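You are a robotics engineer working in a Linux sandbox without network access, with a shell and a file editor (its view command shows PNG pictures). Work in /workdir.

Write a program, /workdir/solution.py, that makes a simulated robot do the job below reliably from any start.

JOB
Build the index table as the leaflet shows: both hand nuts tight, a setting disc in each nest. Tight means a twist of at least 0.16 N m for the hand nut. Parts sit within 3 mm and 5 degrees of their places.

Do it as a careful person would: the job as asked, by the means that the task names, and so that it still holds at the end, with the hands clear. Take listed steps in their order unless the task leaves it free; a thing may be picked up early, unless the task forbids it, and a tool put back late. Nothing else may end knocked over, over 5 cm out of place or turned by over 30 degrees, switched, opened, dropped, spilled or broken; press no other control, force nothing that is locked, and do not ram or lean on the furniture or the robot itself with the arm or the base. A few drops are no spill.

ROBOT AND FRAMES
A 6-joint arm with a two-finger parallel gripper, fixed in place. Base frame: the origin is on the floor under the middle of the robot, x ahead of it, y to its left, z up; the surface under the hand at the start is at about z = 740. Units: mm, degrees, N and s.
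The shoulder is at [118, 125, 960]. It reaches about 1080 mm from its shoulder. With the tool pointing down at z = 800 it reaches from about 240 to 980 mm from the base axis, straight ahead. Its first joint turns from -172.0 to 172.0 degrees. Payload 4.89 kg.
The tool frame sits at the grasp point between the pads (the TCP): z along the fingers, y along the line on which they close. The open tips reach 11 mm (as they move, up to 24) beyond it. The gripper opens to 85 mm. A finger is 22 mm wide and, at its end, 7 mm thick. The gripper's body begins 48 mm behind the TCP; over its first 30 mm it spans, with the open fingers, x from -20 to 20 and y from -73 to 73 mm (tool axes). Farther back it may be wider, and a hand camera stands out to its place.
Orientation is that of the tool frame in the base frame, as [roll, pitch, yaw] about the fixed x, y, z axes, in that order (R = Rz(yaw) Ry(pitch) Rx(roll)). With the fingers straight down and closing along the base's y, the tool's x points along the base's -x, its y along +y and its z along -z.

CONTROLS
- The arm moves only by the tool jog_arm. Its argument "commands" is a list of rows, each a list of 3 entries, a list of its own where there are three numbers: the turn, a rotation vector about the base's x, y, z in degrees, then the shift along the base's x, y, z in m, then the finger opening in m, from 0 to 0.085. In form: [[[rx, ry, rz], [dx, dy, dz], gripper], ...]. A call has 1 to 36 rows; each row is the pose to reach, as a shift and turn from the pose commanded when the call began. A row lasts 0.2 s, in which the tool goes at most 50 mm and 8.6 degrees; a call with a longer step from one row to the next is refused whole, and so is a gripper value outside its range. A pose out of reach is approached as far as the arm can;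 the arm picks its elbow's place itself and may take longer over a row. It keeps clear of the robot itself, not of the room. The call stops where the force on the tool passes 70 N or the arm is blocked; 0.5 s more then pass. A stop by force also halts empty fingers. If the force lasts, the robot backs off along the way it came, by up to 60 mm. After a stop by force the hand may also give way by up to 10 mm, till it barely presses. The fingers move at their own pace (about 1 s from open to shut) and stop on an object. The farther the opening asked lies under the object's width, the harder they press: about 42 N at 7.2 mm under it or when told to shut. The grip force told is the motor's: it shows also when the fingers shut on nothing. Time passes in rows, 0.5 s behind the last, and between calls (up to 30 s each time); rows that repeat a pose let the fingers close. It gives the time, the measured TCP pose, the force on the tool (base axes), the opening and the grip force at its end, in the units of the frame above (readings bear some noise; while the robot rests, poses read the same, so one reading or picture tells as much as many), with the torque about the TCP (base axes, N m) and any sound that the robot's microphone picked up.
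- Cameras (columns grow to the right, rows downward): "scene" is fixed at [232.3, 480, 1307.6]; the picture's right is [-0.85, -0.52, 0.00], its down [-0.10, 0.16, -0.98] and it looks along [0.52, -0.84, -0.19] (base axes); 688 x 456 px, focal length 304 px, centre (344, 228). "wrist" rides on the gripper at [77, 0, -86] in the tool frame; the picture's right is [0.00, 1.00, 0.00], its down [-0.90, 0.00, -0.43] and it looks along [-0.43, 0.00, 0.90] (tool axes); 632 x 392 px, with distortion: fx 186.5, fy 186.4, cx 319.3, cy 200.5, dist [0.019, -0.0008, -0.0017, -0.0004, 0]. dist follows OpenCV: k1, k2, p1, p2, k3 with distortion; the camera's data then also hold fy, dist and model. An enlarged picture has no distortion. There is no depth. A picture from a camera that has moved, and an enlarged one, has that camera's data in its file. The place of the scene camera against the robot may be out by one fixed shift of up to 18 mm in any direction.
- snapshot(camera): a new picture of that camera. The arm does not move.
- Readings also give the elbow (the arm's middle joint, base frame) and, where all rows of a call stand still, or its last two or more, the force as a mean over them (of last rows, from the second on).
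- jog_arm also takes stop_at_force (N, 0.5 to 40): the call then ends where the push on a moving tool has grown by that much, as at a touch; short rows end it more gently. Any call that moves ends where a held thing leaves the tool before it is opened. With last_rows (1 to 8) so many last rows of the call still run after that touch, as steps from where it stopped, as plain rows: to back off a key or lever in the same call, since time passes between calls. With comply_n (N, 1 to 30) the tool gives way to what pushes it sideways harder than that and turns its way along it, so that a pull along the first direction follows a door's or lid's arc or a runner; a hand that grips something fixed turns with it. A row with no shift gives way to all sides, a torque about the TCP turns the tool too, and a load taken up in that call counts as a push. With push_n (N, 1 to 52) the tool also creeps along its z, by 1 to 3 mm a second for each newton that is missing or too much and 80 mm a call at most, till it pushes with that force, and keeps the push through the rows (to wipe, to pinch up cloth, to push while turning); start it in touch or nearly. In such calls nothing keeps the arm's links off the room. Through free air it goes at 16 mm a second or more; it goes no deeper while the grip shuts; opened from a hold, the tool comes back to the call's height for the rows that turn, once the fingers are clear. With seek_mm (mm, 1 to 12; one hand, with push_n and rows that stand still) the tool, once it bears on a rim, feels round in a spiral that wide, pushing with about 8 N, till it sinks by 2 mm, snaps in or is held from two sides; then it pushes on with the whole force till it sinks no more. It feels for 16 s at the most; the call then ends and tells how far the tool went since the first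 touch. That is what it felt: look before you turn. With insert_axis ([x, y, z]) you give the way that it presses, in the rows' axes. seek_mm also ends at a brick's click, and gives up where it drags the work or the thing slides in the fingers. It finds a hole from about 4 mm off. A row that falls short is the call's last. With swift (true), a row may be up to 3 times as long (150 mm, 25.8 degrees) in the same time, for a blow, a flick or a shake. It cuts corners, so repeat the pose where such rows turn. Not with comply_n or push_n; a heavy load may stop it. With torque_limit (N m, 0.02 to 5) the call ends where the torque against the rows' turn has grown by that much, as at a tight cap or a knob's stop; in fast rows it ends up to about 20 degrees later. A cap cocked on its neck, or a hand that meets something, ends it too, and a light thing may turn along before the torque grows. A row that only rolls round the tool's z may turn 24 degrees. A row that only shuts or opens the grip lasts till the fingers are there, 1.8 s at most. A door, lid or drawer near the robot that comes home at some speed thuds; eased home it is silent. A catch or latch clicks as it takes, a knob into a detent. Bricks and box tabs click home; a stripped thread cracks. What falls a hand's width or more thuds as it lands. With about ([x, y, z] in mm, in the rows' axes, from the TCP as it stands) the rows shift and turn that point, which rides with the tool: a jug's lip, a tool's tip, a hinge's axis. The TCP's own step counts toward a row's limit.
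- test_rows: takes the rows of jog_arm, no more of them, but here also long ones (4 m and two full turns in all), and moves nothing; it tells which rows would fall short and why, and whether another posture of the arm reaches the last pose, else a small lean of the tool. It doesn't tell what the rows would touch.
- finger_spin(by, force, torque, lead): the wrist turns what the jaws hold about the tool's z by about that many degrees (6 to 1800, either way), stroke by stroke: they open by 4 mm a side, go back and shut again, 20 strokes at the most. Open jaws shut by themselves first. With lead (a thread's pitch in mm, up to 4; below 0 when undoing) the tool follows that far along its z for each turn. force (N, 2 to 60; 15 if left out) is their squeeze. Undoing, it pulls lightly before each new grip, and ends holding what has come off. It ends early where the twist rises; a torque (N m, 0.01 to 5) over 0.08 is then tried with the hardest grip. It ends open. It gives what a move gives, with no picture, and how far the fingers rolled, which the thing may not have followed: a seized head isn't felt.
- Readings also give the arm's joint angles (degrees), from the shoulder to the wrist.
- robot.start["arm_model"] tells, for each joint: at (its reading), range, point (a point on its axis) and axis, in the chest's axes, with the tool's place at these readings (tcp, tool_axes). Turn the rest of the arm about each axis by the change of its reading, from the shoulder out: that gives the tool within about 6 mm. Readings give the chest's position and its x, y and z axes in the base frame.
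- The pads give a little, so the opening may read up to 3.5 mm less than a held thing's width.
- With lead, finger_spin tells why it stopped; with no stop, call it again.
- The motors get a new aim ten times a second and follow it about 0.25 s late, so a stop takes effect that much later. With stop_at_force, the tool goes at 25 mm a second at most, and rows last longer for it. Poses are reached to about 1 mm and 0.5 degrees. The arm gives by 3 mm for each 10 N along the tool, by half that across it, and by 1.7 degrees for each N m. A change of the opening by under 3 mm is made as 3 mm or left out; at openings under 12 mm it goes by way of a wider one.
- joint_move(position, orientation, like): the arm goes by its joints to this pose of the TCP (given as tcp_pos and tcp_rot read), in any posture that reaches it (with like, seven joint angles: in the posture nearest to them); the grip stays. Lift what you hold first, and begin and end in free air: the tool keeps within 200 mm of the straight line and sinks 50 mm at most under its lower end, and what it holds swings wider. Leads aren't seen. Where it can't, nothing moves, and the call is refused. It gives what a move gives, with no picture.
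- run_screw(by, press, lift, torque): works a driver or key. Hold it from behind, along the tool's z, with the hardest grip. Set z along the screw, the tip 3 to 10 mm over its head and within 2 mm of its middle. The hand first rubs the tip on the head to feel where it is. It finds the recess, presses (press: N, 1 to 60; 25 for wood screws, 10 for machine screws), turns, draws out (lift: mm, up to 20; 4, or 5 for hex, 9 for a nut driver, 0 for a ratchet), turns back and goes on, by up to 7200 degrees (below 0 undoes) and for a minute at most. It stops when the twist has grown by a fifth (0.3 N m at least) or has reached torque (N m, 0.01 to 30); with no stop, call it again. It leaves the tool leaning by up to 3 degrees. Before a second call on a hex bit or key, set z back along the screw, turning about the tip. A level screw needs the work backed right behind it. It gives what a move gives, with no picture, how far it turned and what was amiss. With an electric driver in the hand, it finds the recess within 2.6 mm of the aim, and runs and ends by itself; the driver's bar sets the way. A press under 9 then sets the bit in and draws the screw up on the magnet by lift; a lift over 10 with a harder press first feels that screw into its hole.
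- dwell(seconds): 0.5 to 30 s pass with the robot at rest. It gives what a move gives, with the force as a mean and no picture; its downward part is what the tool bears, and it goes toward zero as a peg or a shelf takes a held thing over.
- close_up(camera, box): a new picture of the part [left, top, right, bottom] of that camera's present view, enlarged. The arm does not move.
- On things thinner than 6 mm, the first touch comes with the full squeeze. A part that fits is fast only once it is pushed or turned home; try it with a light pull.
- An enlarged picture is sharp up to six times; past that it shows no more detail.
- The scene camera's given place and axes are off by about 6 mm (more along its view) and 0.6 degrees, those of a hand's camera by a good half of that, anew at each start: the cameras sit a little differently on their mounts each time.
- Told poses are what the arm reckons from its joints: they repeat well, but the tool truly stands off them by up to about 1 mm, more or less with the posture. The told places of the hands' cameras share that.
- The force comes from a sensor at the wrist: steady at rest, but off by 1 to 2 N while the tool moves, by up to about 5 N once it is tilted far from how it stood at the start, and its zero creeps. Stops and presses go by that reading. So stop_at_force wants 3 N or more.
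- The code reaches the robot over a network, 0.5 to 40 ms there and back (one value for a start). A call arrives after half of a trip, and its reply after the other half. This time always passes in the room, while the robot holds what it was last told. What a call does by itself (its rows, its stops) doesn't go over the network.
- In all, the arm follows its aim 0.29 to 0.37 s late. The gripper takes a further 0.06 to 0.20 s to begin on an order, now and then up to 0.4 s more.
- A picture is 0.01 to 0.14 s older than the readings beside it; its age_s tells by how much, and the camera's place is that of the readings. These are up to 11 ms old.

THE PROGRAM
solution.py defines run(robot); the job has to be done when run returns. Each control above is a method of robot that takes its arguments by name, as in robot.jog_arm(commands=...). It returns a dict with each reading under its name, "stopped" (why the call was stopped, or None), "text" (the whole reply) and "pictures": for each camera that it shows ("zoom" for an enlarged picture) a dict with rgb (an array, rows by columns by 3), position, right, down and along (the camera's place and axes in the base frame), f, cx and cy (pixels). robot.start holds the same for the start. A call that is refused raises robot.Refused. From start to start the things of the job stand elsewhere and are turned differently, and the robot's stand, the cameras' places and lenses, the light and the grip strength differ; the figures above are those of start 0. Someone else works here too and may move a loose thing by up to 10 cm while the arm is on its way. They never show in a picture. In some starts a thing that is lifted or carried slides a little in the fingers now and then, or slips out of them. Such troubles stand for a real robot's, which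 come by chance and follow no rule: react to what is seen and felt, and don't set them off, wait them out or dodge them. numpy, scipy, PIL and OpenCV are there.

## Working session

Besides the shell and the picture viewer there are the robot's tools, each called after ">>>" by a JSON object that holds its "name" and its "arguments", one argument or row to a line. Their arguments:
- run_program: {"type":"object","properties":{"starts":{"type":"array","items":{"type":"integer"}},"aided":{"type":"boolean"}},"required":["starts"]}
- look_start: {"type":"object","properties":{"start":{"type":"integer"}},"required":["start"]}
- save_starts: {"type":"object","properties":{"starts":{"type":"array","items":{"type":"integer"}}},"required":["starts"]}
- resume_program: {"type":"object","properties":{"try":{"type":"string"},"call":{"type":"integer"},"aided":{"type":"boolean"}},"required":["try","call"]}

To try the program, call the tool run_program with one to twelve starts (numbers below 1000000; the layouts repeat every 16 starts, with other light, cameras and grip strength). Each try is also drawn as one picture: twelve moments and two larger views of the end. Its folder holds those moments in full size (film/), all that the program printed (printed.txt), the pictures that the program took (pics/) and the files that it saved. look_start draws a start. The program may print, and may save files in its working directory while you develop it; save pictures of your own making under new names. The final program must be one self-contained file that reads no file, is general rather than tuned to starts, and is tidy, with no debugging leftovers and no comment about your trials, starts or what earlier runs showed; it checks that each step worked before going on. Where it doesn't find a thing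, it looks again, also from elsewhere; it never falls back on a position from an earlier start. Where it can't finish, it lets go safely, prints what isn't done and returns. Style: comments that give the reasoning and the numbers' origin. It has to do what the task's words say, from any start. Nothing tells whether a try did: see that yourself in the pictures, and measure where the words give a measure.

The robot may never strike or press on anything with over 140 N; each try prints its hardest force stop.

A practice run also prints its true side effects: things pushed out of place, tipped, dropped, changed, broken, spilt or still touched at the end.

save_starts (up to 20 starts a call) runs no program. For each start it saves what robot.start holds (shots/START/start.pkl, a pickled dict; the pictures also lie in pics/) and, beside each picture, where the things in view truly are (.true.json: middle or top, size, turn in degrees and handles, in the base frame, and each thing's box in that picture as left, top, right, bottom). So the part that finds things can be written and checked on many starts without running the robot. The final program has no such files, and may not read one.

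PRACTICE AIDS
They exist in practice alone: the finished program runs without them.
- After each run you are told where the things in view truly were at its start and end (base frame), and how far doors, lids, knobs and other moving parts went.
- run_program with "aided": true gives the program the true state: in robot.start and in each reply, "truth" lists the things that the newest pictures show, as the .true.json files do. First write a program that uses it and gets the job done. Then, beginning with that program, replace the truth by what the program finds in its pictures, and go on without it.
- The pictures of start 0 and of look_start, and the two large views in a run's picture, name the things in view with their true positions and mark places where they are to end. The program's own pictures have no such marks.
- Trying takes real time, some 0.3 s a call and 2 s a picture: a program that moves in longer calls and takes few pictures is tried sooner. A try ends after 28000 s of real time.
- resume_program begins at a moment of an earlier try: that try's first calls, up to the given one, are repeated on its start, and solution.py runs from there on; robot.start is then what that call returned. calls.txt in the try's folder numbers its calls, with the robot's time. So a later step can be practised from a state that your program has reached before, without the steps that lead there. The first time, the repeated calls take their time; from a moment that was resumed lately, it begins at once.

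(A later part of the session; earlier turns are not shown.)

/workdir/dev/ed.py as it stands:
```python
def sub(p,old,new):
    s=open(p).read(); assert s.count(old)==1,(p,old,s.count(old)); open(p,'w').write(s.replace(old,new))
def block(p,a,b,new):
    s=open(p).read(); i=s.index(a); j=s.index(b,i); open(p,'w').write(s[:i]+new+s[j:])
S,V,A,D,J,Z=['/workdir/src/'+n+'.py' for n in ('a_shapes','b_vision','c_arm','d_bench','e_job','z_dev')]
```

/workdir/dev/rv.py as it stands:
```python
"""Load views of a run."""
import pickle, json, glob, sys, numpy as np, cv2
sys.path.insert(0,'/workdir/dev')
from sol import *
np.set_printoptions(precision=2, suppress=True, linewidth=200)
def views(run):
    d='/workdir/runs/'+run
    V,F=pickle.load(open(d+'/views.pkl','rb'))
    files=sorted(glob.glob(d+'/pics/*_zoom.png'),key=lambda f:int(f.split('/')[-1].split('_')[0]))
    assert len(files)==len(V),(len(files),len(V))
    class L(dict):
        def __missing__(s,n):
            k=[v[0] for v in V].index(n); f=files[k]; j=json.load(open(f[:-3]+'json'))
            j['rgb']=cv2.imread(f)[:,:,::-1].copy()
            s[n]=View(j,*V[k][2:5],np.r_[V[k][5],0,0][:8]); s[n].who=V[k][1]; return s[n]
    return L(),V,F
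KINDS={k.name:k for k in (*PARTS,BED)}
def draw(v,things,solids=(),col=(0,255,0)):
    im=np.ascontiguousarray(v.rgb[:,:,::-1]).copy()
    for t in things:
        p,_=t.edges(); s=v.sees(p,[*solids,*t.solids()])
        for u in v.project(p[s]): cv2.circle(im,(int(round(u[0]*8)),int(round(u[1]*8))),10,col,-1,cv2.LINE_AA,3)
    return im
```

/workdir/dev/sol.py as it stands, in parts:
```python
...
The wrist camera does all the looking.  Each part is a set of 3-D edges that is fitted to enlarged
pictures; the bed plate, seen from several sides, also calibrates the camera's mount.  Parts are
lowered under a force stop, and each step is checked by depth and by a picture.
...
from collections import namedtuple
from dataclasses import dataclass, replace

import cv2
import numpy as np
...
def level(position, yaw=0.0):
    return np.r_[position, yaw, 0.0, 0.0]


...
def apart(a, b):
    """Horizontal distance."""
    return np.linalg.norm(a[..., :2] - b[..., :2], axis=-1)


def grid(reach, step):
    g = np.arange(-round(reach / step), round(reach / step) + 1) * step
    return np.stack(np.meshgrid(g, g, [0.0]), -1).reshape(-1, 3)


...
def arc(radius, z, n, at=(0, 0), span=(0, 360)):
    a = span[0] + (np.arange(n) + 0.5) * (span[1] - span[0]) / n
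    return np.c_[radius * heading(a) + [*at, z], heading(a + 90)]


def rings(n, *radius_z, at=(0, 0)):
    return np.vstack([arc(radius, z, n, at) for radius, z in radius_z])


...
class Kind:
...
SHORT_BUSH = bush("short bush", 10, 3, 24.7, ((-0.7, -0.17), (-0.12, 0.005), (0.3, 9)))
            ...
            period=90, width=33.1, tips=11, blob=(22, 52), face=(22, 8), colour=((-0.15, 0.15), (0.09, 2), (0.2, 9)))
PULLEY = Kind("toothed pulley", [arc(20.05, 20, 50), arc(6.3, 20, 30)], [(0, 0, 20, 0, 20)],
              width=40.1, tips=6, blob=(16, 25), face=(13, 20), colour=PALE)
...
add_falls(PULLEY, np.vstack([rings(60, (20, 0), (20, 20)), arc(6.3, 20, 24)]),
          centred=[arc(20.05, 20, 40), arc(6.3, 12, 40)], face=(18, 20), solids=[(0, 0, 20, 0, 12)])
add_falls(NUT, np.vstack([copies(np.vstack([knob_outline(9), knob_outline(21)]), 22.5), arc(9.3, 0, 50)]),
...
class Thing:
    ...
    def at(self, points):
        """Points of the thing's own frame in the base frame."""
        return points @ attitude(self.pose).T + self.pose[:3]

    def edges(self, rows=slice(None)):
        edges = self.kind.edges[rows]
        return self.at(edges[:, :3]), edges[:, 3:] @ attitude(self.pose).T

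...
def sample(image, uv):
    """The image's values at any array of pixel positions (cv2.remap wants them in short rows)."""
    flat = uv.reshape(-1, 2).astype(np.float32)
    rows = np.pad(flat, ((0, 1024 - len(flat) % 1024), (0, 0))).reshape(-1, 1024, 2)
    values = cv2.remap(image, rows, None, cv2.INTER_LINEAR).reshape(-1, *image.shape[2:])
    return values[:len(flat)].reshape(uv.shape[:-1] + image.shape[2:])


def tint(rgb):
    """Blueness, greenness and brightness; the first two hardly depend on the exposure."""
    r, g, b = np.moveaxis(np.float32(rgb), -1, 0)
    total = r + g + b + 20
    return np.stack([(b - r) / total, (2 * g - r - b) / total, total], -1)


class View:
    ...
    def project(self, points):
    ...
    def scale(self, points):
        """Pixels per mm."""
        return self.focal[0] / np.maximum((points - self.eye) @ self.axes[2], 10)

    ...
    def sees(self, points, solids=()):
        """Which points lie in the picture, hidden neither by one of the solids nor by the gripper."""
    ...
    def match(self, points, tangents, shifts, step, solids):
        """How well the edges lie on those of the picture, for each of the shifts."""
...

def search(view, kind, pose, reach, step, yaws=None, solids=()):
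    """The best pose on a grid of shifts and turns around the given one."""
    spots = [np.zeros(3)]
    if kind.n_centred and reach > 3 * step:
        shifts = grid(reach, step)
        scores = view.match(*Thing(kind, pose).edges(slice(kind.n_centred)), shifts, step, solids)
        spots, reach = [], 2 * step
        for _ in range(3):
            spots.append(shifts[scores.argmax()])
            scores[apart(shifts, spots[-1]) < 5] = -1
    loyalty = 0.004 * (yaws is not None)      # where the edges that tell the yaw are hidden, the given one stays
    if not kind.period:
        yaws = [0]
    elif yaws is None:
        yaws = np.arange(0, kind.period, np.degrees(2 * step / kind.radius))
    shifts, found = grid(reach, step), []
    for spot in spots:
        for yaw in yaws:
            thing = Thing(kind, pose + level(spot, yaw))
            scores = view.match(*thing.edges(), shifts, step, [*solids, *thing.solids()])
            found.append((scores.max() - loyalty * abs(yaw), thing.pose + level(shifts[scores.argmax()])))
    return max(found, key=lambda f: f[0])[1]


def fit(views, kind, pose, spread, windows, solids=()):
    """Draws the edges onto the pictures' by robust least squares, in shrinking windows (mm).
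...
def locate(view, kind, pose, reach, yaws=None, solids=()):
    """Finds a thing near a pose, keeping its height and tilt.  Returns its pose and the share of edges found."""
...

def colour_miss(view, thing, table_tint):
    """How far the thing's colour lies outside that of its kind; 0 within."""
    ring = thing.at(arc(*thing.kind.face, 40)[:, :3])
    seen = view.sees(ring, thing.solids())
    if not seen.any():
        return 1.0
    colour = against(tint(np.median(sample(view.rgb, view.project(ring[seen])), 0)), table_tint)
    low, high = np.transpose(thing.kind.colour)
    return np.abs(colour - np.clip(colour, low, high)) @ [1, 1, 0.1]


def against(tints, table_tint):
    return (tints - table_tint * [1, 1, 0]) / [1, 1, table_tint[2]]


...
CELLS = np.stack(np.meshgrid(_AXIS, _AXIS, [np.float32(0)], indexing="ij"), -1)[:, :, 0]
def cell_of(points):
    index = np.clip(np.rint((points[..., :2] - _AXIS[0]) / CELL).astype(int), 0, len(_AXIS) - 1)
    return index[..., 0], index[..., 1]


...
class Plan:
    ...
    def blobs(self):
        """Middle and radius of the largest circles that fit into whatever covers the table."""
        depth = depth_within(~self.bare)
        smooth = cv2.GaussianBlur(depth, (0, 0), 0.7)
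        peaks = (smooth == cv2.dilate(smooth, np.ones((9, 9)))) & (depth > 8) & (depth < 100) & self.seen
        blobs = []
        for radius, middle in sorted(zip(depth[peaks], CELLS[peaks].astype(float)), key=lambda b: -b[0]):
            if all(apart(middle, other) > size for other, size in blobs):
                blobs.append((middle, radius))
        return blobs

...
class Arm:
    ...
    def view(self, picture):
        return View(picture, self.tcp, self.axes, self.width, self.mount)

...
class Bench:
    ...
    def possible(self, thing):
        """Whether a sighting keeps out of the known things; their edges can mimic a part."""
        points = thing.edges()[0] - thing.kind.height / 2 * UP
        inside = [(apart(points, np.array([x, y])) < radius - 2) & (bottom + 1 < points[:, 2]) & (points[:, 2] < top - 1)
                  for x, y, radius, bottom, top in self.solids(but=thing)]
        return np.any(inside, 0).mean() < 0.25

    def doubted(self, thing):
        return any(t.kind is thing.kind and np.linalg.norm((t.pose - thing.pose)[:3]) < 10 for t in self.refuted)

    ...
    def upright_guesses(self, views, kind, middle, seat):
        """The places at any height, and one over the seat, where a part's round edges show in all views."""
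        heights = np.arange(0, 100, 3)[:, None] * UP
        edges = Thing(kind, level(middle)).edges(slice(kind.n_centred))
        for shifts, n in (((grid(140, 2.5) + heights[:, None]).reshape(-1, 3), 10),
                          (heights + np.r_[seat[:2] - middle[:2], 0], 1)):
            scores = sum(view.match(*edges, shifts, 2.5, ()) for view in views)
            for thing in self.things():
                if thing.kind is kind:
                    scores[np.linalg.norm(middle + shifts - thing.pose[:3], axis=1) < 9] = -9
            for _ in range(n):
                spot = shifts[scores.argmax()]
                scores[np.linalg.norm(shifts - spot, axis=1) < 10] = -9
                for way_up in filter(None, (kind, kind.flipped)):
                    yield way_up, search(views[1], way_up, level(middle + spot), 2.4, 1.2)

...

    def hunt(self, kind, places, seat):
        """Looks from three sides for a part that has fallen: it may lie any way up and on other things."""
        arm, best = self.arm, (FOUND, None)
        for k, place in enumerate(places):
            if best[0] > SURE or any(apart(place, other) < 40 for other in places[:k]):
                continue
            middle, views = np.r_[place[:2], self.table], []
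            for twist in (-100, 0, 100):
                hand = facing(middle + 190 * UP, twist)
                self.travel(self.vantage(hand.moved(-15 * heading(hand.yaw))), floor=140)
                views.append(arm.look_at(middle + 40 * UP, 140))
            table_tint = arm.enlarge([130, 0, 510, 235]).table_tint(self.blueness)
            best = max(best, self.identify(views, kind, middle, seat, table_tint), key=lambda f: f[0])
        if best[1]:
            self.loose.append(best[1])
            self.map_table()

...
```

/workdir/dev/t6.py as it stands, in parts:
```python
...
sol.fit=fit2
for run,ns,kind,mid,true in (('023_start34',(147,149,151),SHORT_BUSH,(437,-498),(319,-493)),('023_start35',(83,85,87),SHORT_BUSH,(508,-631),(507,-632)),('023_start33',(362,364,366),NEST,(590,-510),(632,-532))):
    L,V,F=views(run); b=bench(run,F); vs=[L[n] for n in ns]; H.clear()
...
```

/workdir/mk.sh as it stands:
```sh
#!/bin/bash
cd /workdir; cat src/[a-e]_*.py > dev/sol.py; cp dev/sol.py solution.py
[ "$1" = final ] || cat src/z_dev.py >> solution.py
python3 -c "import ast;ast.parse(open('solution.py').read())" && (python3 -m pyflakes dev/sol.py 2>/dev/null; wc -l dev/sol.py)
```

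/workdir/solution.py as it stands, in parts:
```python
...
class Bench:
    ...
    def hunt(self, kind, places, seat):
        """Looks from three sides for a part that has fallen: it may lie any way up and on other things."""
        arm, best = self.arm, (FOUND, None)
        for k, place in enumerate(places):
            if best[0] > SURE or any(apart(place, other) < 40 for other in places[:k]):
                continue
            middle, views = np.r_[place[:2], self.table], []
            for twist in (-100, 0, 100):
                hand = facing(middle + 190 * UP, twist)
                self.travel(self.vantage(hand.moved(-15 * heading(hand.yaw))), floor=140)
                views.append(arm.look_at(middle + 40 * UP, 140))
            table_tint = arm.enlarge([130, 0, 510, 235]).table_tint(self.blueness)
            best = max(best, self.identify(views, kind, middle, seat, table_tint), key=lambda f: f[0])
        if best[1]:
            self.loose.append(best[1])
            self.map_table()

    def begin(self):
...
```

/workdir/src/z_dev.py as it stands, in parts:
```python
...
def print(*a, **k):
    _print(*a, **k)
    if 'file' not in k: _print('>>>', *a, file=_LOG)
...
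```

View /tmp/m.png

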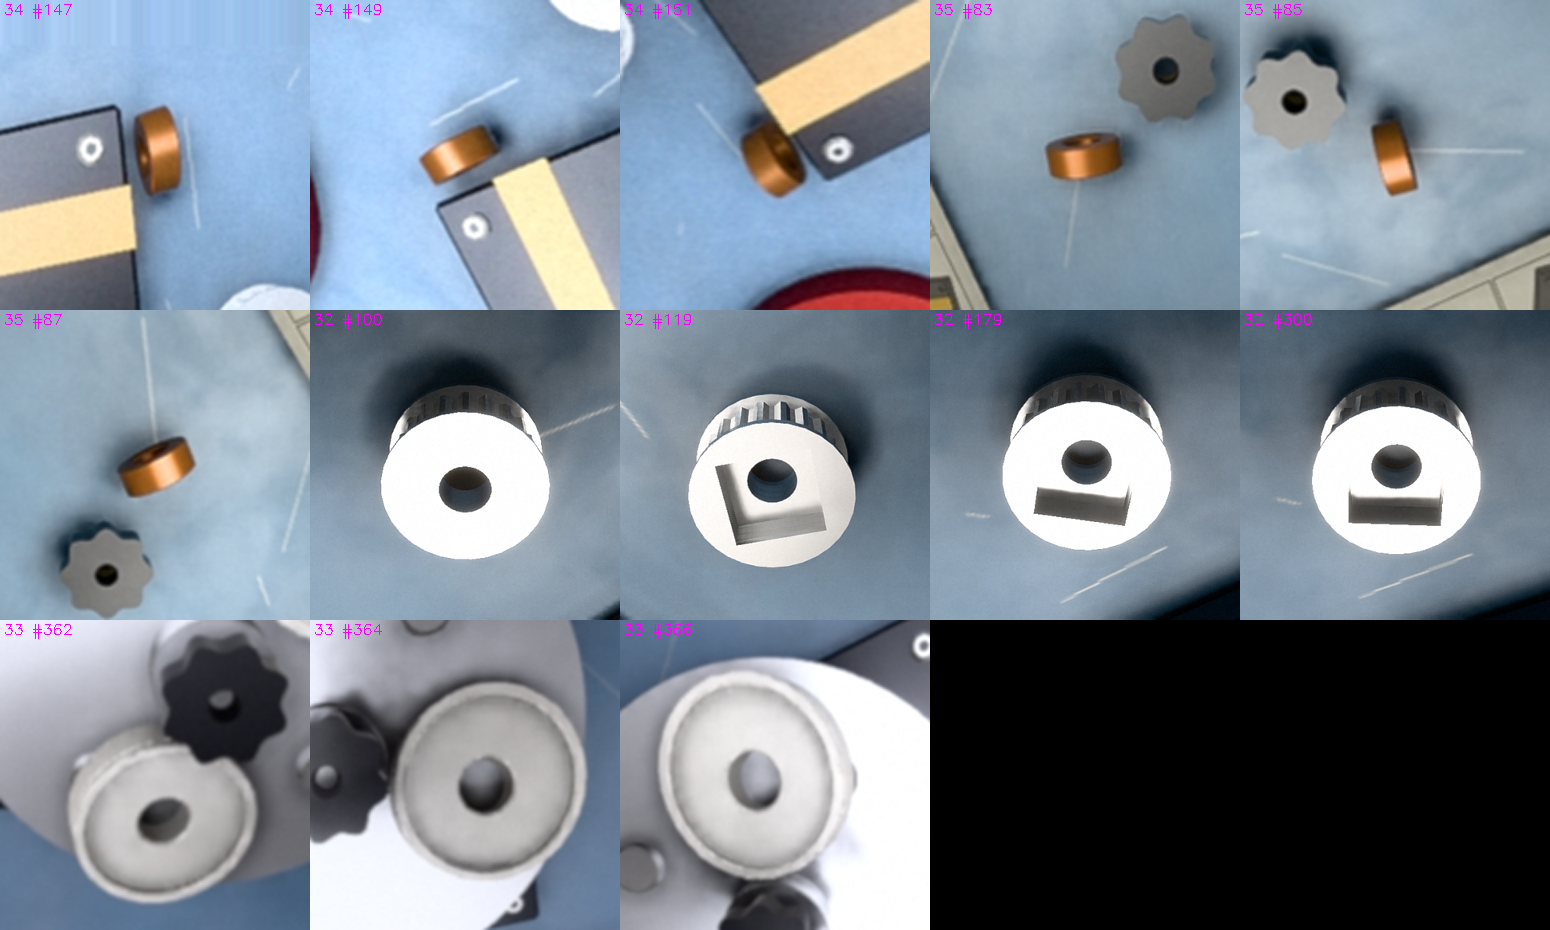

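```bash
cd /workdir/dev && cat > t7.py <<'E'
from rv import *
C=[]
for run,ns in (('023_start32',(119,179,300)),('023_start36',(-1,)),('023_start39',(-1,))):
    L,V,F=views(run)
    for n in ns:
        n=V[n][0] if n<0 else n; pr=[f for f in F if f[0]==n][0][2]
        p=locate(L[n],PULLEY.flipped,pr,15)[0]; C.append((L[n],p))
for z in (11.5,12,12.3,12.6,12.9,13.3):
    for r in (6.1,6.3,6.5):
        k=Kind('p',[arc(20.05,20,40),arc(r,z,40)],[(0,0,20,0,12)])
        print(z,r,[round(float(locate(v,k,p,3)[1]),2) for v,p in C])
k=Kind('p',[arc(20.05,20,40),arc(6.3,20,40)],[(0,0,20,0,12)])
print([round(float(locate(v,k,p,15)[1]),2) for v,p in C])
E
python3 t7.py
cat > t8.py <<'E'
from rv import *
ims=[]
for run,ns,true in (('023_start34',(147,149,151),(319,-493)),('023_start35',(83,85,87),(507,-632))):
    L,V,F=views(run); cal=[f for f in F if f[1]=='bed plate'][0][3]; tz=cal[2]; vs=[L[n] for n in ns]; k=SHORT_BUSH.on_side
    res=[]
    for yaw in np.arange(0,180,6):
        sh=grid(15,1.25); sc=sum(v.match(*Thing(k,level([*true,tz],yaw)).edges(),sh,2.5,()) for v in vs); res.append((sc.max(),yaw,sh[sc.argmax()]))
    s,yaw,sh=max(res,key=lambda r:r[0]); print(run,s,yaw,sh)
    g=level(np.r_[true,tz]+sh,yaw)
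    for w in ((3,3,2,2,1.2,.8,.5,.35,.35),(2,1.2,.8,.5,.35,.35)):
        x,q=fit(vs,k,g,[5,5,5,5,0,0],w); print(q,x)
    for yy in (yaw-6,yaw,yaw+6):
        sh=grid(140,2.5); m=np.r_[true,tz]+[20,10,0]; sc=sum(v.match(*Thing(k,level(m,yy)).edges(),sh,2.5,()) for v in vs); print('  best overall',sc.max(),m+sh[sc.argmax()],'at truth',sc[apart(m+sh,x)<5].max())
    for v in vs:
        im=draw(v,[Thing(k,x)]); u=v.project(x[:3]+[0,0,13]); r=int(25*v.scale(x[:3])); ims.append(cv2.resize(cv2.getRectSubPix(im,(2*r,2*r),tuple(map(float,u))),(260,260),interpolation=cv2.INTER_CUBIC))
cv2.imwrite('/tmp/m.png',np.hstack(ims))
E
python3 t8.py
```

```text
11.5 6.1 [0.86, 0.95, 0.89, 0.89, 0.93]
11.5 6.3 [0.99, 0.98, 0.98, 0.95, 0.96]
11.5 6.5 [0.75, 0.75, 0.77, 0.76, 0.7]
12 6.1 [0.7, 0.75, 0.75, 0.71, 0.73]
12 6.3 [0.7, 0.84, 0.71, 0.7, 0.78]
12 6.5 [0.74, 0.73, 0.75, 0.74, 0.69]
12.3 6.1 [0.64, 0.67, 0.67, 0.67, 0.65]
12.3 6.3 [0.64, 0.64, 0.71, 0.66, 0.67]
12.3 6.5 [0.65, 0.66, 0.68, 0.68, 0.65]
12.6 6.1 [0.62, 0.63, 0.64, 0.68, 0.62]
12.6 6.3 [0.61, 0.62, 0.65, 0.63, 0.6]
12.6 6.5 [0.63, 0.62, 0.6, 0.62, 0.65]
12.9 6.1 [0.74, 0.65, 0.66, 0.66, 0.61]
12.9 6.3 [0.74, 0.66, 0.69, 0.76, 0.56]
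12.9 6.5 [0.58, 0.59, 0.43, 0.61, 0.6]
13.3 6.1 [0.66, 0.65, 0.42, 0.65, 0.52]
13.3 6.3 [0.69, 0.49, 0.51, 0.65, 0.54]
13.3 6.5 [0.58, 0.58, 0.61, 0.63, 0.56]
[0.34, 0.28, 0.28, 0.26, 0.26]
023_start34 1.2985285248282101 138 [1.25 1.25 0.  ]
0.7695939 [ 318.68 -492.75  738.65  139.48    0.      0.  ]
0.769886 [ 318.66 -492.74  738.51  139.24    0.      0.  ]
  best overall 1.4955007473032338 [ 436.5  -390.5   740.64] at truth 1.1859578035148488
  best overall 1.4472906057546941 [ 436.5  -390.5   740.64] at truth 1.2498579411595379
  best overall 1.2904892554668357 [ 436.5  -390.5   740.64] at truth 1.1856404508428902
023_start35 1.0513207597624064 42 [0. 0. 0.]
0.79096663 [ 506.6  -632.02  738.47   41.96    0.      0.  ]
0.78007025 [ 506.52 -631.92  738.53   41.78    0.      0.  ]
  best overall 1.0161924083500289 [ 519.5  -754.5   740.45] at truth 0.9185105474922131
  best overall 1.0224713299349033 [ 507.   -632.    740.45] at truth 1.0224713299349033
  best overall 0.9222134874108694 [ 402.   -582.    740.45] at truth 0.9070871794289159
```

View /tmp/m.png

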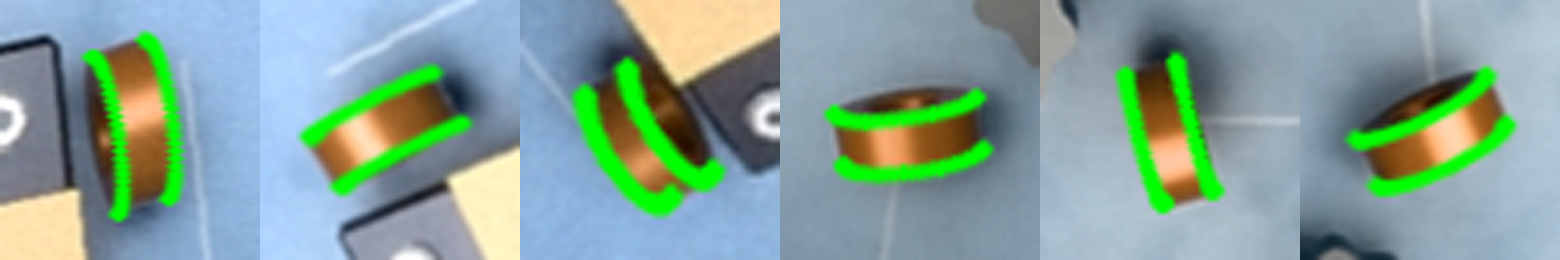

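```bash
cd /workdir && PYTHONPATH=dev python3 - <<'E'
from ed import *
sub(S,"[arc(20.05, 20, 50), arc(6.3, 20, 30)], [(0, 0, 20, 0, 20)],","[rings(40, (20.05, 20), (6.3, 20))], [(0, 0, 20, 0, 20)],")
sub(S,"centred=[arc(20.05, 20, 40), arc(6.3, 12, 40)], face=(18, 20), solids=[(0, 0, 20, 0, 12)])","centred=[rings(40, (20.05, 20), (6.3, 11.5))], face=(18, 20), solids=[(0, 0, 20, 0, 11.5)])")
sub(V,'''def search(view, kind''','''def peaks(scores, shifts, n, gap):
    """The indices of the n best scores whose shifts lie at least `gap` apart."""
    scores = scores.copy()
    for _ in range(n):
        yield scores.argmax()
        scores[np.linalg.norm(shifts - shifts[scores.argmax()], axis=1) < gap] = -np.inf


def search(view, kind''')
sub(V,'''        spots, reach = [], 2 * step
        for _ in range(3):
            spots.append(shifts[scores.argmax()])
            scores[apart(shifts, spots[-1]) < 5] = -1
''','''        spots, reach = shifts[list(peaks(scores, shifts, 3, 5))], 2 * step
''')
block(V,'def colour_miss','def against','''def colour_miss(view, thing, table_tint, shifts=np.zeros(3)):
    """How far the thing's colour lies outside that of its kind (0 within), for each of the shifts."""
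    ring = thing.at(arc(*thing.kind.face, 40)[:, :3])
    seen = view.sees(ring, thing.solids())
    if not seen.any():
        return 1.0
    rgb = np.median(sample(view.rgb, view.project(ring[seen] + shifts[..., None, :])), -2)
    colour, (low, high) = against(tint(rgb), table_tint), np.transpose(thing.kind.colour)
    return np.abs(colour - np.clip(colour, low, high)) @ [1, 1, 0.1]


''')
sub(V,"        peaks = (smooth ==","        tops = (smooth ==")
sub(V,"zip(depth[peaks], CELLS[peaks].astype(float))","zip(depth[tops], CELLS[tops].astype(float))")
block(D,"            for _ in range(n):\n                spot = shifts","    def hunt(",'''            for k in peaks(scores, shifts, n, 10):
                for way_up in filter(None, (kind, kind.flipped)):
                    yield way_up, search(views[1], way_up, level(middle + shifts[k]), 2.4, 1.2)

    def fallen_guesses(self, views, kind, middle, table_tint):
        """The best places of a part on its side, resting on whatever is under it."""
        relief, cloud = np.zeros(CELLS.shape[:2], np.float32), self.cloud()
        np.maximum.at(relief, cell_of(cloud), cloud[:, 2] - self.table)
        shifts, yaws = grid(140, 2.5), np.arange(0, 180, 10)
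        shifts[:, 2] = cv2.dilate(relief, np.ones((3, 3)))[cell_of(middle + shifts)]
        scores = np.array([sum(view.match(*Thing(kind, level(middle, yaw)).edges(), shifts, 2.5, ()) for view in views)
                           for yaw in yaws])
        # Two arcs are easily mimicked by other things' edges, so the colour counts here already.
        off_colour = reduce(np.minimum, [colour_miss(view, Thing(kind, level(middle)), table_tint, shifts) for view in views])
        for k in peaks(scores.max(0) - 8 * off_colour, shifts, 12, 10):
            for half in range(0, kind.period, 180):
                yield kind, level(middle + shifts[k], yaws[scores[:, k].argmax()] + half)

    def identify(self, views, kind, middle, seat, table_tint):
        """The best score and sighting of a part in pictures from several sides."""
        guesses = list(self.upright_guesses(views, kind, middle, seat))
        if kind.on_side:
            guesses += self.fallen_guesses(views, kind.on_side, middle, table_tint)
        found, solids = [(0, None)], self.solids()
        for way_up, guess in guesses:
            for slant in (0, 15):
                spread = [5, 5, 5, 5 * bool(way_up.period), slant, slant]
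                pose, share = fit(views, way_up, guess, spread, (3, 3, 2, 2, 1.2, 0.8, 0.5, 0.35, 0.35), solids)
                thing = Thing(way_up, pose)
                # A slant or the plain underside lets the edges settle on wrong ones, so these have to fit clearly better.
                score = share - 0.12 * bool(slant) - 0.15 * (way_up is kind.flipped) - 0.2 * self.doubted(thing)
                if self.possible(thing):
                    found.append((score - 8 * min(colour_miss(view, thing, table_tint) for view in views), thing))
        return max(found, key=lambda f: f[0])

''')
sub(S,"from dataclasses import dataclass, replace\n","from dataclasses import dataclass, replace\nfrom functools import reduce\n")
E
./mk.sh && cd dev && time python3 t6.py
```

```text
1558 dev/sol.py
023_start32 100 [0.98, 0.29] (array([ 619.19, -666.83,  743.09,    0.  ,   -2.21,    0.6 ]), np.float32(0.37477517))
023_start32 119 [0.32, 0.99] (array([ 668.38, -617.39,  740.75,    0.  ,    0.24,    0.94]), np.float32(0.9391676))
023_start32 179 [0.28, 0.98] (array([ 403.1 , -472.14,  741.19,    0.  ,    0.35,    0.19]), np.float32(0.98309976))
023_start32 300 [0.28, 0.99] (array([ 400.68, -474.47,  740.76,    0.  ,    0.87,    0.47]), np.float32(0.9851866))
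023_start36 192 [0.27, 0.95] (array([ 362.36, -469.4 ,  740.8 ,    0.  ,    0.97,    0.54]), np.float32(0.9882245))
023_start39 122 [0.27, 0.95] (array([ 312.85, -445.08,  740.28,    0.  ,   -0.14,   -0.25]), np.float32(0.8582541))
023_start34 0.74 side [ 318.66 -492.74  738.5   139.68    0.      0.  ] 17.2s [np.True_, np.True_, np.True_]
    0.75 side [ 319.52 -491.81  738.64  139.59    4.22   -3.74] True
    0.74 side [ 318.66 -492.74  738.5   139.68    0.      0.  ] True
    0.37 up [ 322.62 -487.98  746.5     0.     -7.92    1.29] True
    0.3 up [ 323.05 -488.56  745.58    0.      0.      0.  ] True
023_start35 0.77 side [ 506.47 -631.88  738.62   41.62    0.      0.  ] 17.3s [np.True_, np.True_, np.True_]
    0.82 side [ 506.63 -631.33  738.63   41.53    2.3     0.43] True
    0.77 side [ 506.47 -631.88  738.62   41.62    0.      0.  ] True
    0.34 up [ 506.53 -632.27  745.08    0.     -2.56    1.58] True
    0.34 up [ 506.85 -631.94  744.93    0.      0.      0.  ] True
    0.3 up [ 502.62 -626.83  746.45    0.      0.      0.  ] True
    0.26 up [ 501.99 -625.24  752.23    0.      1.09    1.01] True
023_start33 0.56 up [ 536.57 -554.54  805.18    0.      0.      0.  ] 24.6s [np.True_, np.True_, np.True_]
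    0.69 flipped [ 632.26 -532.7   805.55    0.     -9.39   -3.98] True
    0.67 flipped [ 631.74 -529.43  805.17    0.      3.68   -1.34] True
    0.63 up [ 632.41 -532.4   810.27    0.     -9.67   -5.84] True
    0.62 up [ 632.36 -532.54  810.47    0.     -9.8    -5.79] True
    0.6 flipped [ 631.23 -530.04  805.21    0.      0.      0.  ] True
    0.57 flipped [ 630.9  -530.02  806.19    0.      0.      0.  ] True
real	1m1.126s
user	0m57.156s
sys	0m6.373s
```

```bash
cd /workdir && PYTHONPATH=dev python3 - <<'E'
from ed import *
sub(D,"""        if best[1]:
            self.loose.append(best[1])
""","""        if best[1]:
            best[1].pose[2] = max(best[1].pose[2], self.table)
            self.loose.append(best[1])
""")
E
./mk.sh && cat dev/x_drop.py >> solution.py
```

```text
1559 dev/sol.py
```

>>> {"name": "run_program", "arguments": {
  "starts": [32,34,35,36]
}}

```text
start 32: the program ran to its end; ended at 1074 s after 562 calls; force stops 0; side effects: none; picture: runs/027_start32/film.png
truly, at the start (base frame, mm): bed plate middle [569.0, -499.0, 788.0], turned -135.0 degrees; short bush middle [418.0, -468.0, 745.0], turned -4.0 degrees; tall bush middle [525.0, -370.0, 748.0], turned 145.0 degrees; driver wheel middle [278.0, -668.0, 759.0], turned -130.0 degrees; star wheel middle [420.0, -814.0, 755.0], turned -38.0 degrees; toothed pulley middle [619.0, -663.0, 750.0], turned -164.0 degrees; dial plate middle [714.0, -206.0, 753.0], turned -17.0 degrees; disc nest middle [924.0, -320.0, 748.0], turned -65.0 degrees; setting disc middle [180.0, -769.0, 746.0], turned 38.0 degrees; disc nest middle [909.0, -84.0, 748.0], turned -22.0 degrees; setting disc middle [461.0, -954.0, 746.0], turned 161.0 degrees; disc nest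 middle [949.0, -184.0, 748.0], turned -151.0 degrees; setting disc middle [205.0, -879.0, 746.0], turned -129.0 degrees; disc nest middle [937.0, -499.0, 748.0], turned -10.0 degrees; setting disc middle [361.0, -942.0, 746.0], turned 30.0 degrees; hand nut middle [459.0, -420.0, 750.0], turned 65.0 degrees
truly, at the end (base frame, mm): bed plate middle [569.0, -498.0, 788.0], turned -135.0 degrees; driver wheel middle [526.0, -542.0, 786.0], turned -135.0 degrees; star wheel middle [608.0, -459.0, 788.0], turned -45.0 degrees; toothed pulley middle [534.0, -534.0, 808.0], turned -133.0 degrees; dial plate middle [608.0, -459.0, 810.0], turned -45.0 degrees; disc nest middle [660.0, -459.0, 813.0], turned -48.0 degrees; setting disc middle [659.0, -459.0, 823.0], turned 84.0 degrees; disc nest middle [556.0, -459.0, 813.0], turned -22.0 degrees; setting disc middle [609.0, -511.0, 823.0], turned 177.0 degrees; disc nest middle [608.0, -408.0, 813.0], turned 180.0 degrees; setting disc middle [556.0, -460.0, 823.0], turned -53.0 degrees; disc nest middle [608.0, -511.0, 813.0], turned -24.0 degrees; setting disc middle [608.0, -408.0, 823.0], turned 61.0 degrees; hand nut middle [534.0, -534.0, 829.0], turned 67.0 degrees; hand nut middle [608.0, -460.0, 834.0], turned -113.0 degrees; leaflet middle [754.0, -764.0, 873.0], turned -139.0 degrees
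toothed pulley: injected drop at 37 mm
toothed pulley: the toothed pulley lay upside down
toothed pulley: the arm was stopped on its way
disc nest 2: the part left the fingers
All steps are done.

start 34: the program ran to its end; ended at 1740 s after 838 calls; force stops 0; side effects: none; picture: runs/027_start34/film.png
truly, at the start (base frame, mm): bed plate middle [475.0, -460.0, 788.0], turned -135.0 degrees; short bush middle [283.0, -351.0, 745.0], turned 46.0 degrees; tall bush middle [388.0, -221.0, 748.0], turned -139.0 degrees; driver wheel middle [207.0, -564.0, 759.0], turned -131.0 degrees; star wheel middle [296.0, -749.0, 755.0], turned -142.0 degrees; toothed pulley middle [344.0, -417.0, 750.0], turned 105.0 degrees; dial plate middle [583.0, -194.0, 753.0], turned -135.0 degrees; disc nest middle [824.0, -365.0, 748.0], turned -20.0 degrees; setting disc middle [89.0, -643.0, 746.0], turned 150.0 degrees; disc nest middle [388.0, -321.0, 748.0], turned -12.0 degrees; setting disc middle [153.0, -724.0, 746.0], turned -15.0 degrees; disc nest middle [814.0, -183.0, 748.0], turned 67.0 degrees; setting disc middle [187.0, -812.0, 746.0], turned -46.0 degrees; disc nest middle [665.0, -77.0, 748.0], turned 160.0 degrees; setting disc middle [366.0, -900.0, 746.0], turned 96.0 degrees; hand nut middle [58.0, -567.0, 750.0], turned 118.0 degrees
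truly, at the end (base frame, mm): bed plate middle [475.0, -460.0, 788.0], turned -135.0 degrees; driver wheel middle [431.0, -503.0, 786.0], turned -135.0 degrees; star wheel middle [514.0, -422.0, 788.0], turned -136.0 degrees; toothed pulley middle [439.0, -495.0, 808.0], turned 135.0 degrees; dial plate middle [514.0, -422.0, 810.0], turned -136.0 degrees; disc nest middle [566.0, -423.0, 813.0], turned 10.0 degrees; setting disc middle [565.0, -423.0, 823.0], turned -135.0 degrees; disc nest middle [513.0, -474.0, 813.0], turned -12.0 degrees; setting disc middle [513.0, -474.0, 823.0], turned 119.0 degrees; disc nest middle [461.0, -421.0, 813.0], turned 82.0 degrees; setting disc middle [461.0, -421.0, 823.0], turned 29.0 degrees; disc nest middle [515.0, -370.0, 813.0], turned 130.0 degrees; setting disc middle [515.0, -370.0, 823.0], turned 127.0 degrees; hand nut middle [514.0, -422.0, 834.0], turned 156.0 degrees; hand nut middle [439.0, -496.0, 829.0], turned -132.0 degrees; leaflet middle [653.0, -726.0, 873.0], turned -144.0 degrees
tall bush: injected drop at 13 mm
short bush: the short bush isn't where it was
short bush: the short bush isn't where it was
short bush: the short bush isn't where it was
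short bush: the short bush isn't where it was
short bush: the short bush isn't where it was
short bush: the short bush isn't where it was
short bush: the short bush isn't where it was
short bush: the short bush isn't where it was
short bush: the short bush isn't where it was
short bush: the short bush isn't where it was
short bush: the short bush isn't where it was
setting disc 1: injected drop at 6 mm
All steps are done.

start 35: the program ran to its end; ended at 802 s after 467 calls; force stops 0; side effects: none; picture: runs/027_start35/film.png
truly, at the start (base frame, mm): bed plate middle [457.0, -428.0, 788.0], turned 51.0 degrees; short bush middle [416.0, -691.0, 745.0], turned -128.0 degrees; tall bush middle [357.0, -297.0, 748.0], turned -44.0 degrees; driver wheel middle [228.0, -561.0, 759.0], turned 134.0 degrees; star wheel middle [296.0, -727.0, 755.0], turned 55.0 degrees; toothed pulley middle [629.0, -447.0, 750.0], turned 46.0 degrees; dial plate middle [612.0, -189.0, 753.0], turned -133.0 degrees; disc nest middle [665.0, -339.0, 748.0], turned -122.0 degrees; setting disc middle [148.0, -763.0, 746.0], turned -26.0 degrees; disc nest middle [907.0, -206.0, 748.0], turned 18.0 degrees; setting disc middle [157.0, -908.0, 746.0], turned 131.0 degrees; disc nest middle [750.0, -410.0, 748.0], turned -18.0 degrees; setting disc middle [280.0, -899.0, 746.0], turned -9.0 degrees; disc nest middle [766.0, -120.0, 748.0], turned 162.0 degrees; setting disc middle [99.0, -594.0, 746.0], turned 98.0 degrees; hand nut middle [252.0, -387.0, 750.0], turned -139.0 degrees
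truly, at the end (base frame, mm): bed plate middle [457.0, -428.0, 788.0], turned 51.0 degrees; driver wheel middle [496.0, -380.0, 786.0], turned 50.0 degrees; star wheel middle [421.0, -470.0, 788.0], turned 50.0 degrees; toothed pulley middle [489.0, -389.0, 808.0], turned 52.0 degrees; dial plate middle [422.0, -470.0, 810.0], turned -130.0 degrees; disc nest middle [416.0, -419.0, 813.0], turned -152.0 degrees; setting disc middle [370.0, -476.0, 823.0], turned 49.0 degrees; disc nest middle [473.0, -465.0, 813.0], turned 33.0 degrees; setting disc middle [473.0, -465.0, 823.0], turned -154.0 degrees; disc nest middle [370.0, -475.0, 813.0], turned -109.0 degrees; setting disc middle [426.0, -522.0, 823.0], turned -115.0 degrees; disc nest middle [426.0, -522.0, 813.0], turned 117.0 degrees; setting disc middle [416.0, -419.0, 823.0], turned 127.0 degrees; hand nut middle [488.0, -389.0, 829.0], turned -121.0 degrees; hand nut middle [422.0, -470.0, 834.0], turned -35.0 degrees; leaflet middle [637.0, -717.0, 873.0], turned -127.0 degrees
short bush: injected drop at 89 mm
setting disc 3: injected drop at 52 mm
All steps are done.

start 36: the program ran to its end; ended at 881 s after 506 calls; force stops 0; side effects: none; picture: runs/027_start36/film.png
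truly, at the start (base frame, mm): bed plate middle [505.0, -515.0, 788.0], turned -132.0 degrees; short bush middle [460.0, -290.0, 745.0], turned 110.0 degrees; tall bush middle [331.0, -325.0, 748.0], turned -167.0 degrees; driver wheel middle [150.0, -559.0, 759.0], turned -34.0 degrees; star wheel middle [339.0, -697.0, 755.0], turned -119.0 degrees; toothed pulley middle [238.0, -455.0, 750.0], turned 50.0 degrees; dial plate middle [604.0, -207.0, 753.0], turned -137.0 degrees; disc nest middle [934.0, -372.0, 748.0], turned 15.0 degrees; setting disc middle [212.0, -735.0, 746.0], turned 41.0 degrees; disc nest middle [423.0, -367.0, 748.0], turned -130.0 degrees; setting disc middle [65.0, -806.0, 746.0], turned -162.0 degrees; disc nest middle [787.0, -143.0, 748.0], turned 55.0 degrees; setting disc middle [297.0, -971.0, 746.0], turned -105.0 degrees; setting disc middle [302.0, -834.0, 746.0], turned 61.0 degrees; hand nut middle [93.0, -717.0, 750.0], turned -6.0 degrees; hand nut middle [664.0, -336.0, 750.0], turned -103.0 degrees
truly, at the end (base frame, mm): bed plate middle [504.0, -515.0, 788.0], turned -132.0 degrees; driver wheel middle [464.0, -561.0, 786.0], turned -132.0 degrees; star wheel middle [541.0, -474.0, 788.0], turned -131.0 degrees; toothed pulley middle [471.0, -553.0, 808.0], turned 139.0 degrees; dial plate middle [541.0, -474.0, 810.0], turned -131.0 degrees; disc nest middle [593.0, -471.0, 813.0], turned 46.0 degrees; setting disc middle [545.0, -526.0, 823.0], turned 56.0 degrees; disc nest middle [545.0, -526.0, 813.0], turned -159.0 degrees; setting disc middle [490.0, -477.0, 823.0], turned -67.0 degrees; disc nest middle [538.0, -422.0, 813.0], turned -39.0 degrees; setting disc middle [537.0, -422.0, 823.0], turned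 -65.0 degrees; disc nest middle [489.0, -477.0, 813.0], turned 46.0 degrees; setting disc middle [593.0, -471.0, 823.0], turned 137.0 degrees; hand nut middle [541.0, -474.0, 834.0], turned 28.0 degrees; hand nut middle [471.0, -552.0, 829.0], turned -129.0 degrees; leaflet middle [614.0, -721.0, 873.0], turned -134.0 degrees
tall bush: injected drop at 21 mm
disc nest 3: injected drop at 73 mm
setting disc 3: injected drop at 19 mm
All steps are done.
```

```bash
cd /workdir && for r in 32 34 35 36; do echo == $r; awk '/^#/{n=$1} /^>>>/{print n, $0}' runs/027_start$r/dev.txt | cut -c1-150; done; grep -n "stock" runs/027_start34/dev.txt | cut -c1-420 | head -5
```

```text
== 32
#106 >>> toothed pulley: injected drop at 37 mm
#142 >>> toothed pulley: the toothed pulley lay upside down
#145 >>> toothed pulley: the arm was stopped on its way
#395 >>> disc nest 2: the part left the fingers
#470 >>> hunt #465 at [ 608. -511.] best 0.12 side [ 717. -646.   -1.  121.    0.    0.]
#478 >>> hunt #473 at [ 359. -940.] best 0.46 up [ 362. -943.   -1.    0.    0.    0.]
#562 >>> All steps are done.
== 34
#39 >>> tall bush: injected drop at 13 mm
#58 >>> hunt #53 at [ 513. -422.] best 0.55 up [ 493. -380.   18.    0.    0.    0.]
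#66 >>> hunt #61 at [ 410. -982.] best 0.27 side [  361. -1065.    -1.   141.     0.     0.]
#74 >>> hunt #69 at [  307. -1082.] best 0.31 side [  312. -1176.    -0.    24.     0.     0.]
#109 >>> short bush: the short bush isn't where it was
#128 >>> hunt #123 at [ 272. -398.] best 0.70 up [ 272. -398.   20.    0.    0.    0.]
#139 >>> short bush: the short bush isn't where it was
#158 >>> hunt #153 at [ 273. -397.] best 0.71 up [ 273. -396.   20.    0.    0.    0.]
#169 >>> short bush: the short bush isn't where it was
#188 >>> hunt #183 at [ 273. -397.] best 0.66 up [ 273. -396.   19.    0.    0.    0.]
#199 >>> short bush: the short bush isn't where it was
#218 >>> hunt #213 at [ 272. -398.] best 0.67 up [ 272. -396.   20.    0.    0.    0.]
#229 >>> short bush: the short bush isn't where it was
#248 >>> hunt #243 at [ 272. -397.] best 0.69 up [ 272. -397.   19.    0.    0.    0.]
#259 >>> short bush: the short bush isn't where it was
#278 >>> hunt #273 at [ 272. -398.] best 0.66 up [ 272. -397.   19.    0.    0.    0.]
#289 >>> short bush: the short bush isn't where it was
#308 >>> hunt #303 at [ 272. -397.] best 0.67 up [ 272. -397.   19.    0.    0.    0.]
#319 >>> short bush: the short bush isn't where it was
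#338 >>> hunt #333 at [ 273. -398.] best 0.69 up [ 273. -397.   19.    0.    0.    0.]
#349 >>> short bush: the short bush isn't where it was
#368 >>> hunt #363 at [ 272. -397.] best 0.70 up [ 272. -396.   20.    0.    0.    0.]
#379 >>> short bush: the short bush isn't where it was
#398 >>> hunt #393 at [ 272. -398.] best 0.66 up [ 272. -396.   19.    0.    0.    0.]
#409 >>> short bush: the short bush isn't where it was
#428 >>> hunt #423 at [ 272. -397.] best 0.68 up [ 272. -397.   21.    0.    0.    0.]
#752 >>> setting disc 1: injected drop at 6 mm
#838 >>> All steps are done.
== 35
#42 >>> short bush: injected drop at 89 mm
#60 >>> hunt #55 at [ 475. -446.] best 0.70 up [ 452. -526.   17.    0.    0.    0.]
#415 >>> setting disc 3: injected drop at 52 mm
#467 >>> All steps are done.
== 36
#27 >>> tall bush: injected drop at 21 mm
#45 >>> hunt #40 at [ 541. -473.] best 0.63 up [ 483. -434.   17.    0.    0.    0.]
#359 >>> disc nest 3: injected drop at 73 mm
#446 >>> setting disc 3: injected drop at 19 mm
#464 >>> hunt #459 at [ 538. -421.] best 0.51 up [ 491. -480.   79.    0.   -5.   -3.]
#506 >>> All steps are done.
24:   stock missing [] [('short bush', 282.0, -352.0), ('driver wheel', 213.0, -555.0), ('toothed pulley', 344.0, -418.0), ('hand nut', 56.0, -566.0), ('tall bush', 386.0, -220.0), ('dial plate', 583.0, -195.0), ('star wheel', 295.0, -750.0), ('setting disc', 87.0, -642.0), ('disc nest', 812.0, -183.0), ('setting disc', 184.0, -813.0), ('setting disc', 151.0, -725.0), ('disc nest', 664.0, -78.0), ('disc nest', 387.0,
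59:   stock missing ['tall bush'] [('driver wheel', 213.0, -554.0), ('toothed pulley', 344.0, -419.0), ('short bush', 281.0, -351.0), ('dial plate', 583.0, -195.0), ('disc nest', 812.0, -183.0), ('star wheel', 295.0, -750.0), ('hand nut', 577.0, -566.0), ('setting disc', 87.0, -645.0), ('disc nest', 387.0, -321.0), ('setting disc', 184.0, -814.0), ('setting disc', 151.0, -725.0), ('disc nest', 664.0, -77.0), ('hand n
146:   stock missing ['short bush', 'toothed pulley'] [('driver wheel', 214.0, -556.0), ('hand nut', 55.0, -568.0), ('star wheel', 294.0, -751.0), ('dial plate', 583.0, -195.0), ('disc nest', 812.0, -183.0), ('disc nest', 664.0, -78.0), ('setting disc', 150.0, -725.0), ('setting disc', 87.0, -645.0), ('setting disc', 184.0, -814.0), ('disc nest', 387.0, -321.0), ('hand nut', 576.0, -567.0), ('setting disc', 363.0, -9
182:   stock missing ['short bush', 'toothed pulley'] [('driver wheel', 213.0, -555.0), ('hand nut', 57.0, -566.0), ('dial plate', 583.0, -195.0), ('star wheel', 295.0, -751.0), ('setting disc', 87.0, -644.0), ('disc nest', 812.0, -183.0), ('setting disc', 151.0, -725.0), ('setting disc', 185.0, -813.0), ('disc nest', 664.0, -77.0), ('disc nest', 387.0, -321.0), ('hand nut', 576.0, -566.0), ('setting disc', 363.0, -9
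218:   stock missing ['short bush', 'toothed pulley'] [('driver wheel', 214.0, -556.0), ('hand nut', 56.0, -566.0), ('star wheel', 294.0, -750.0), ('dial plate', 583.0, -195.0), ('setting disc', 87.0, -645.0), ('disc nest', 812.0, -183.0), ('setting disc', 150.0, -725.0), ('setting disc', 184.0, -813.0), ('disc nest', 387.0, -322.0), ('disc nest', 664.0, -78.0), ('hand nut', 577.0, -566.0), ('disc nest', 823.0, -367.
```

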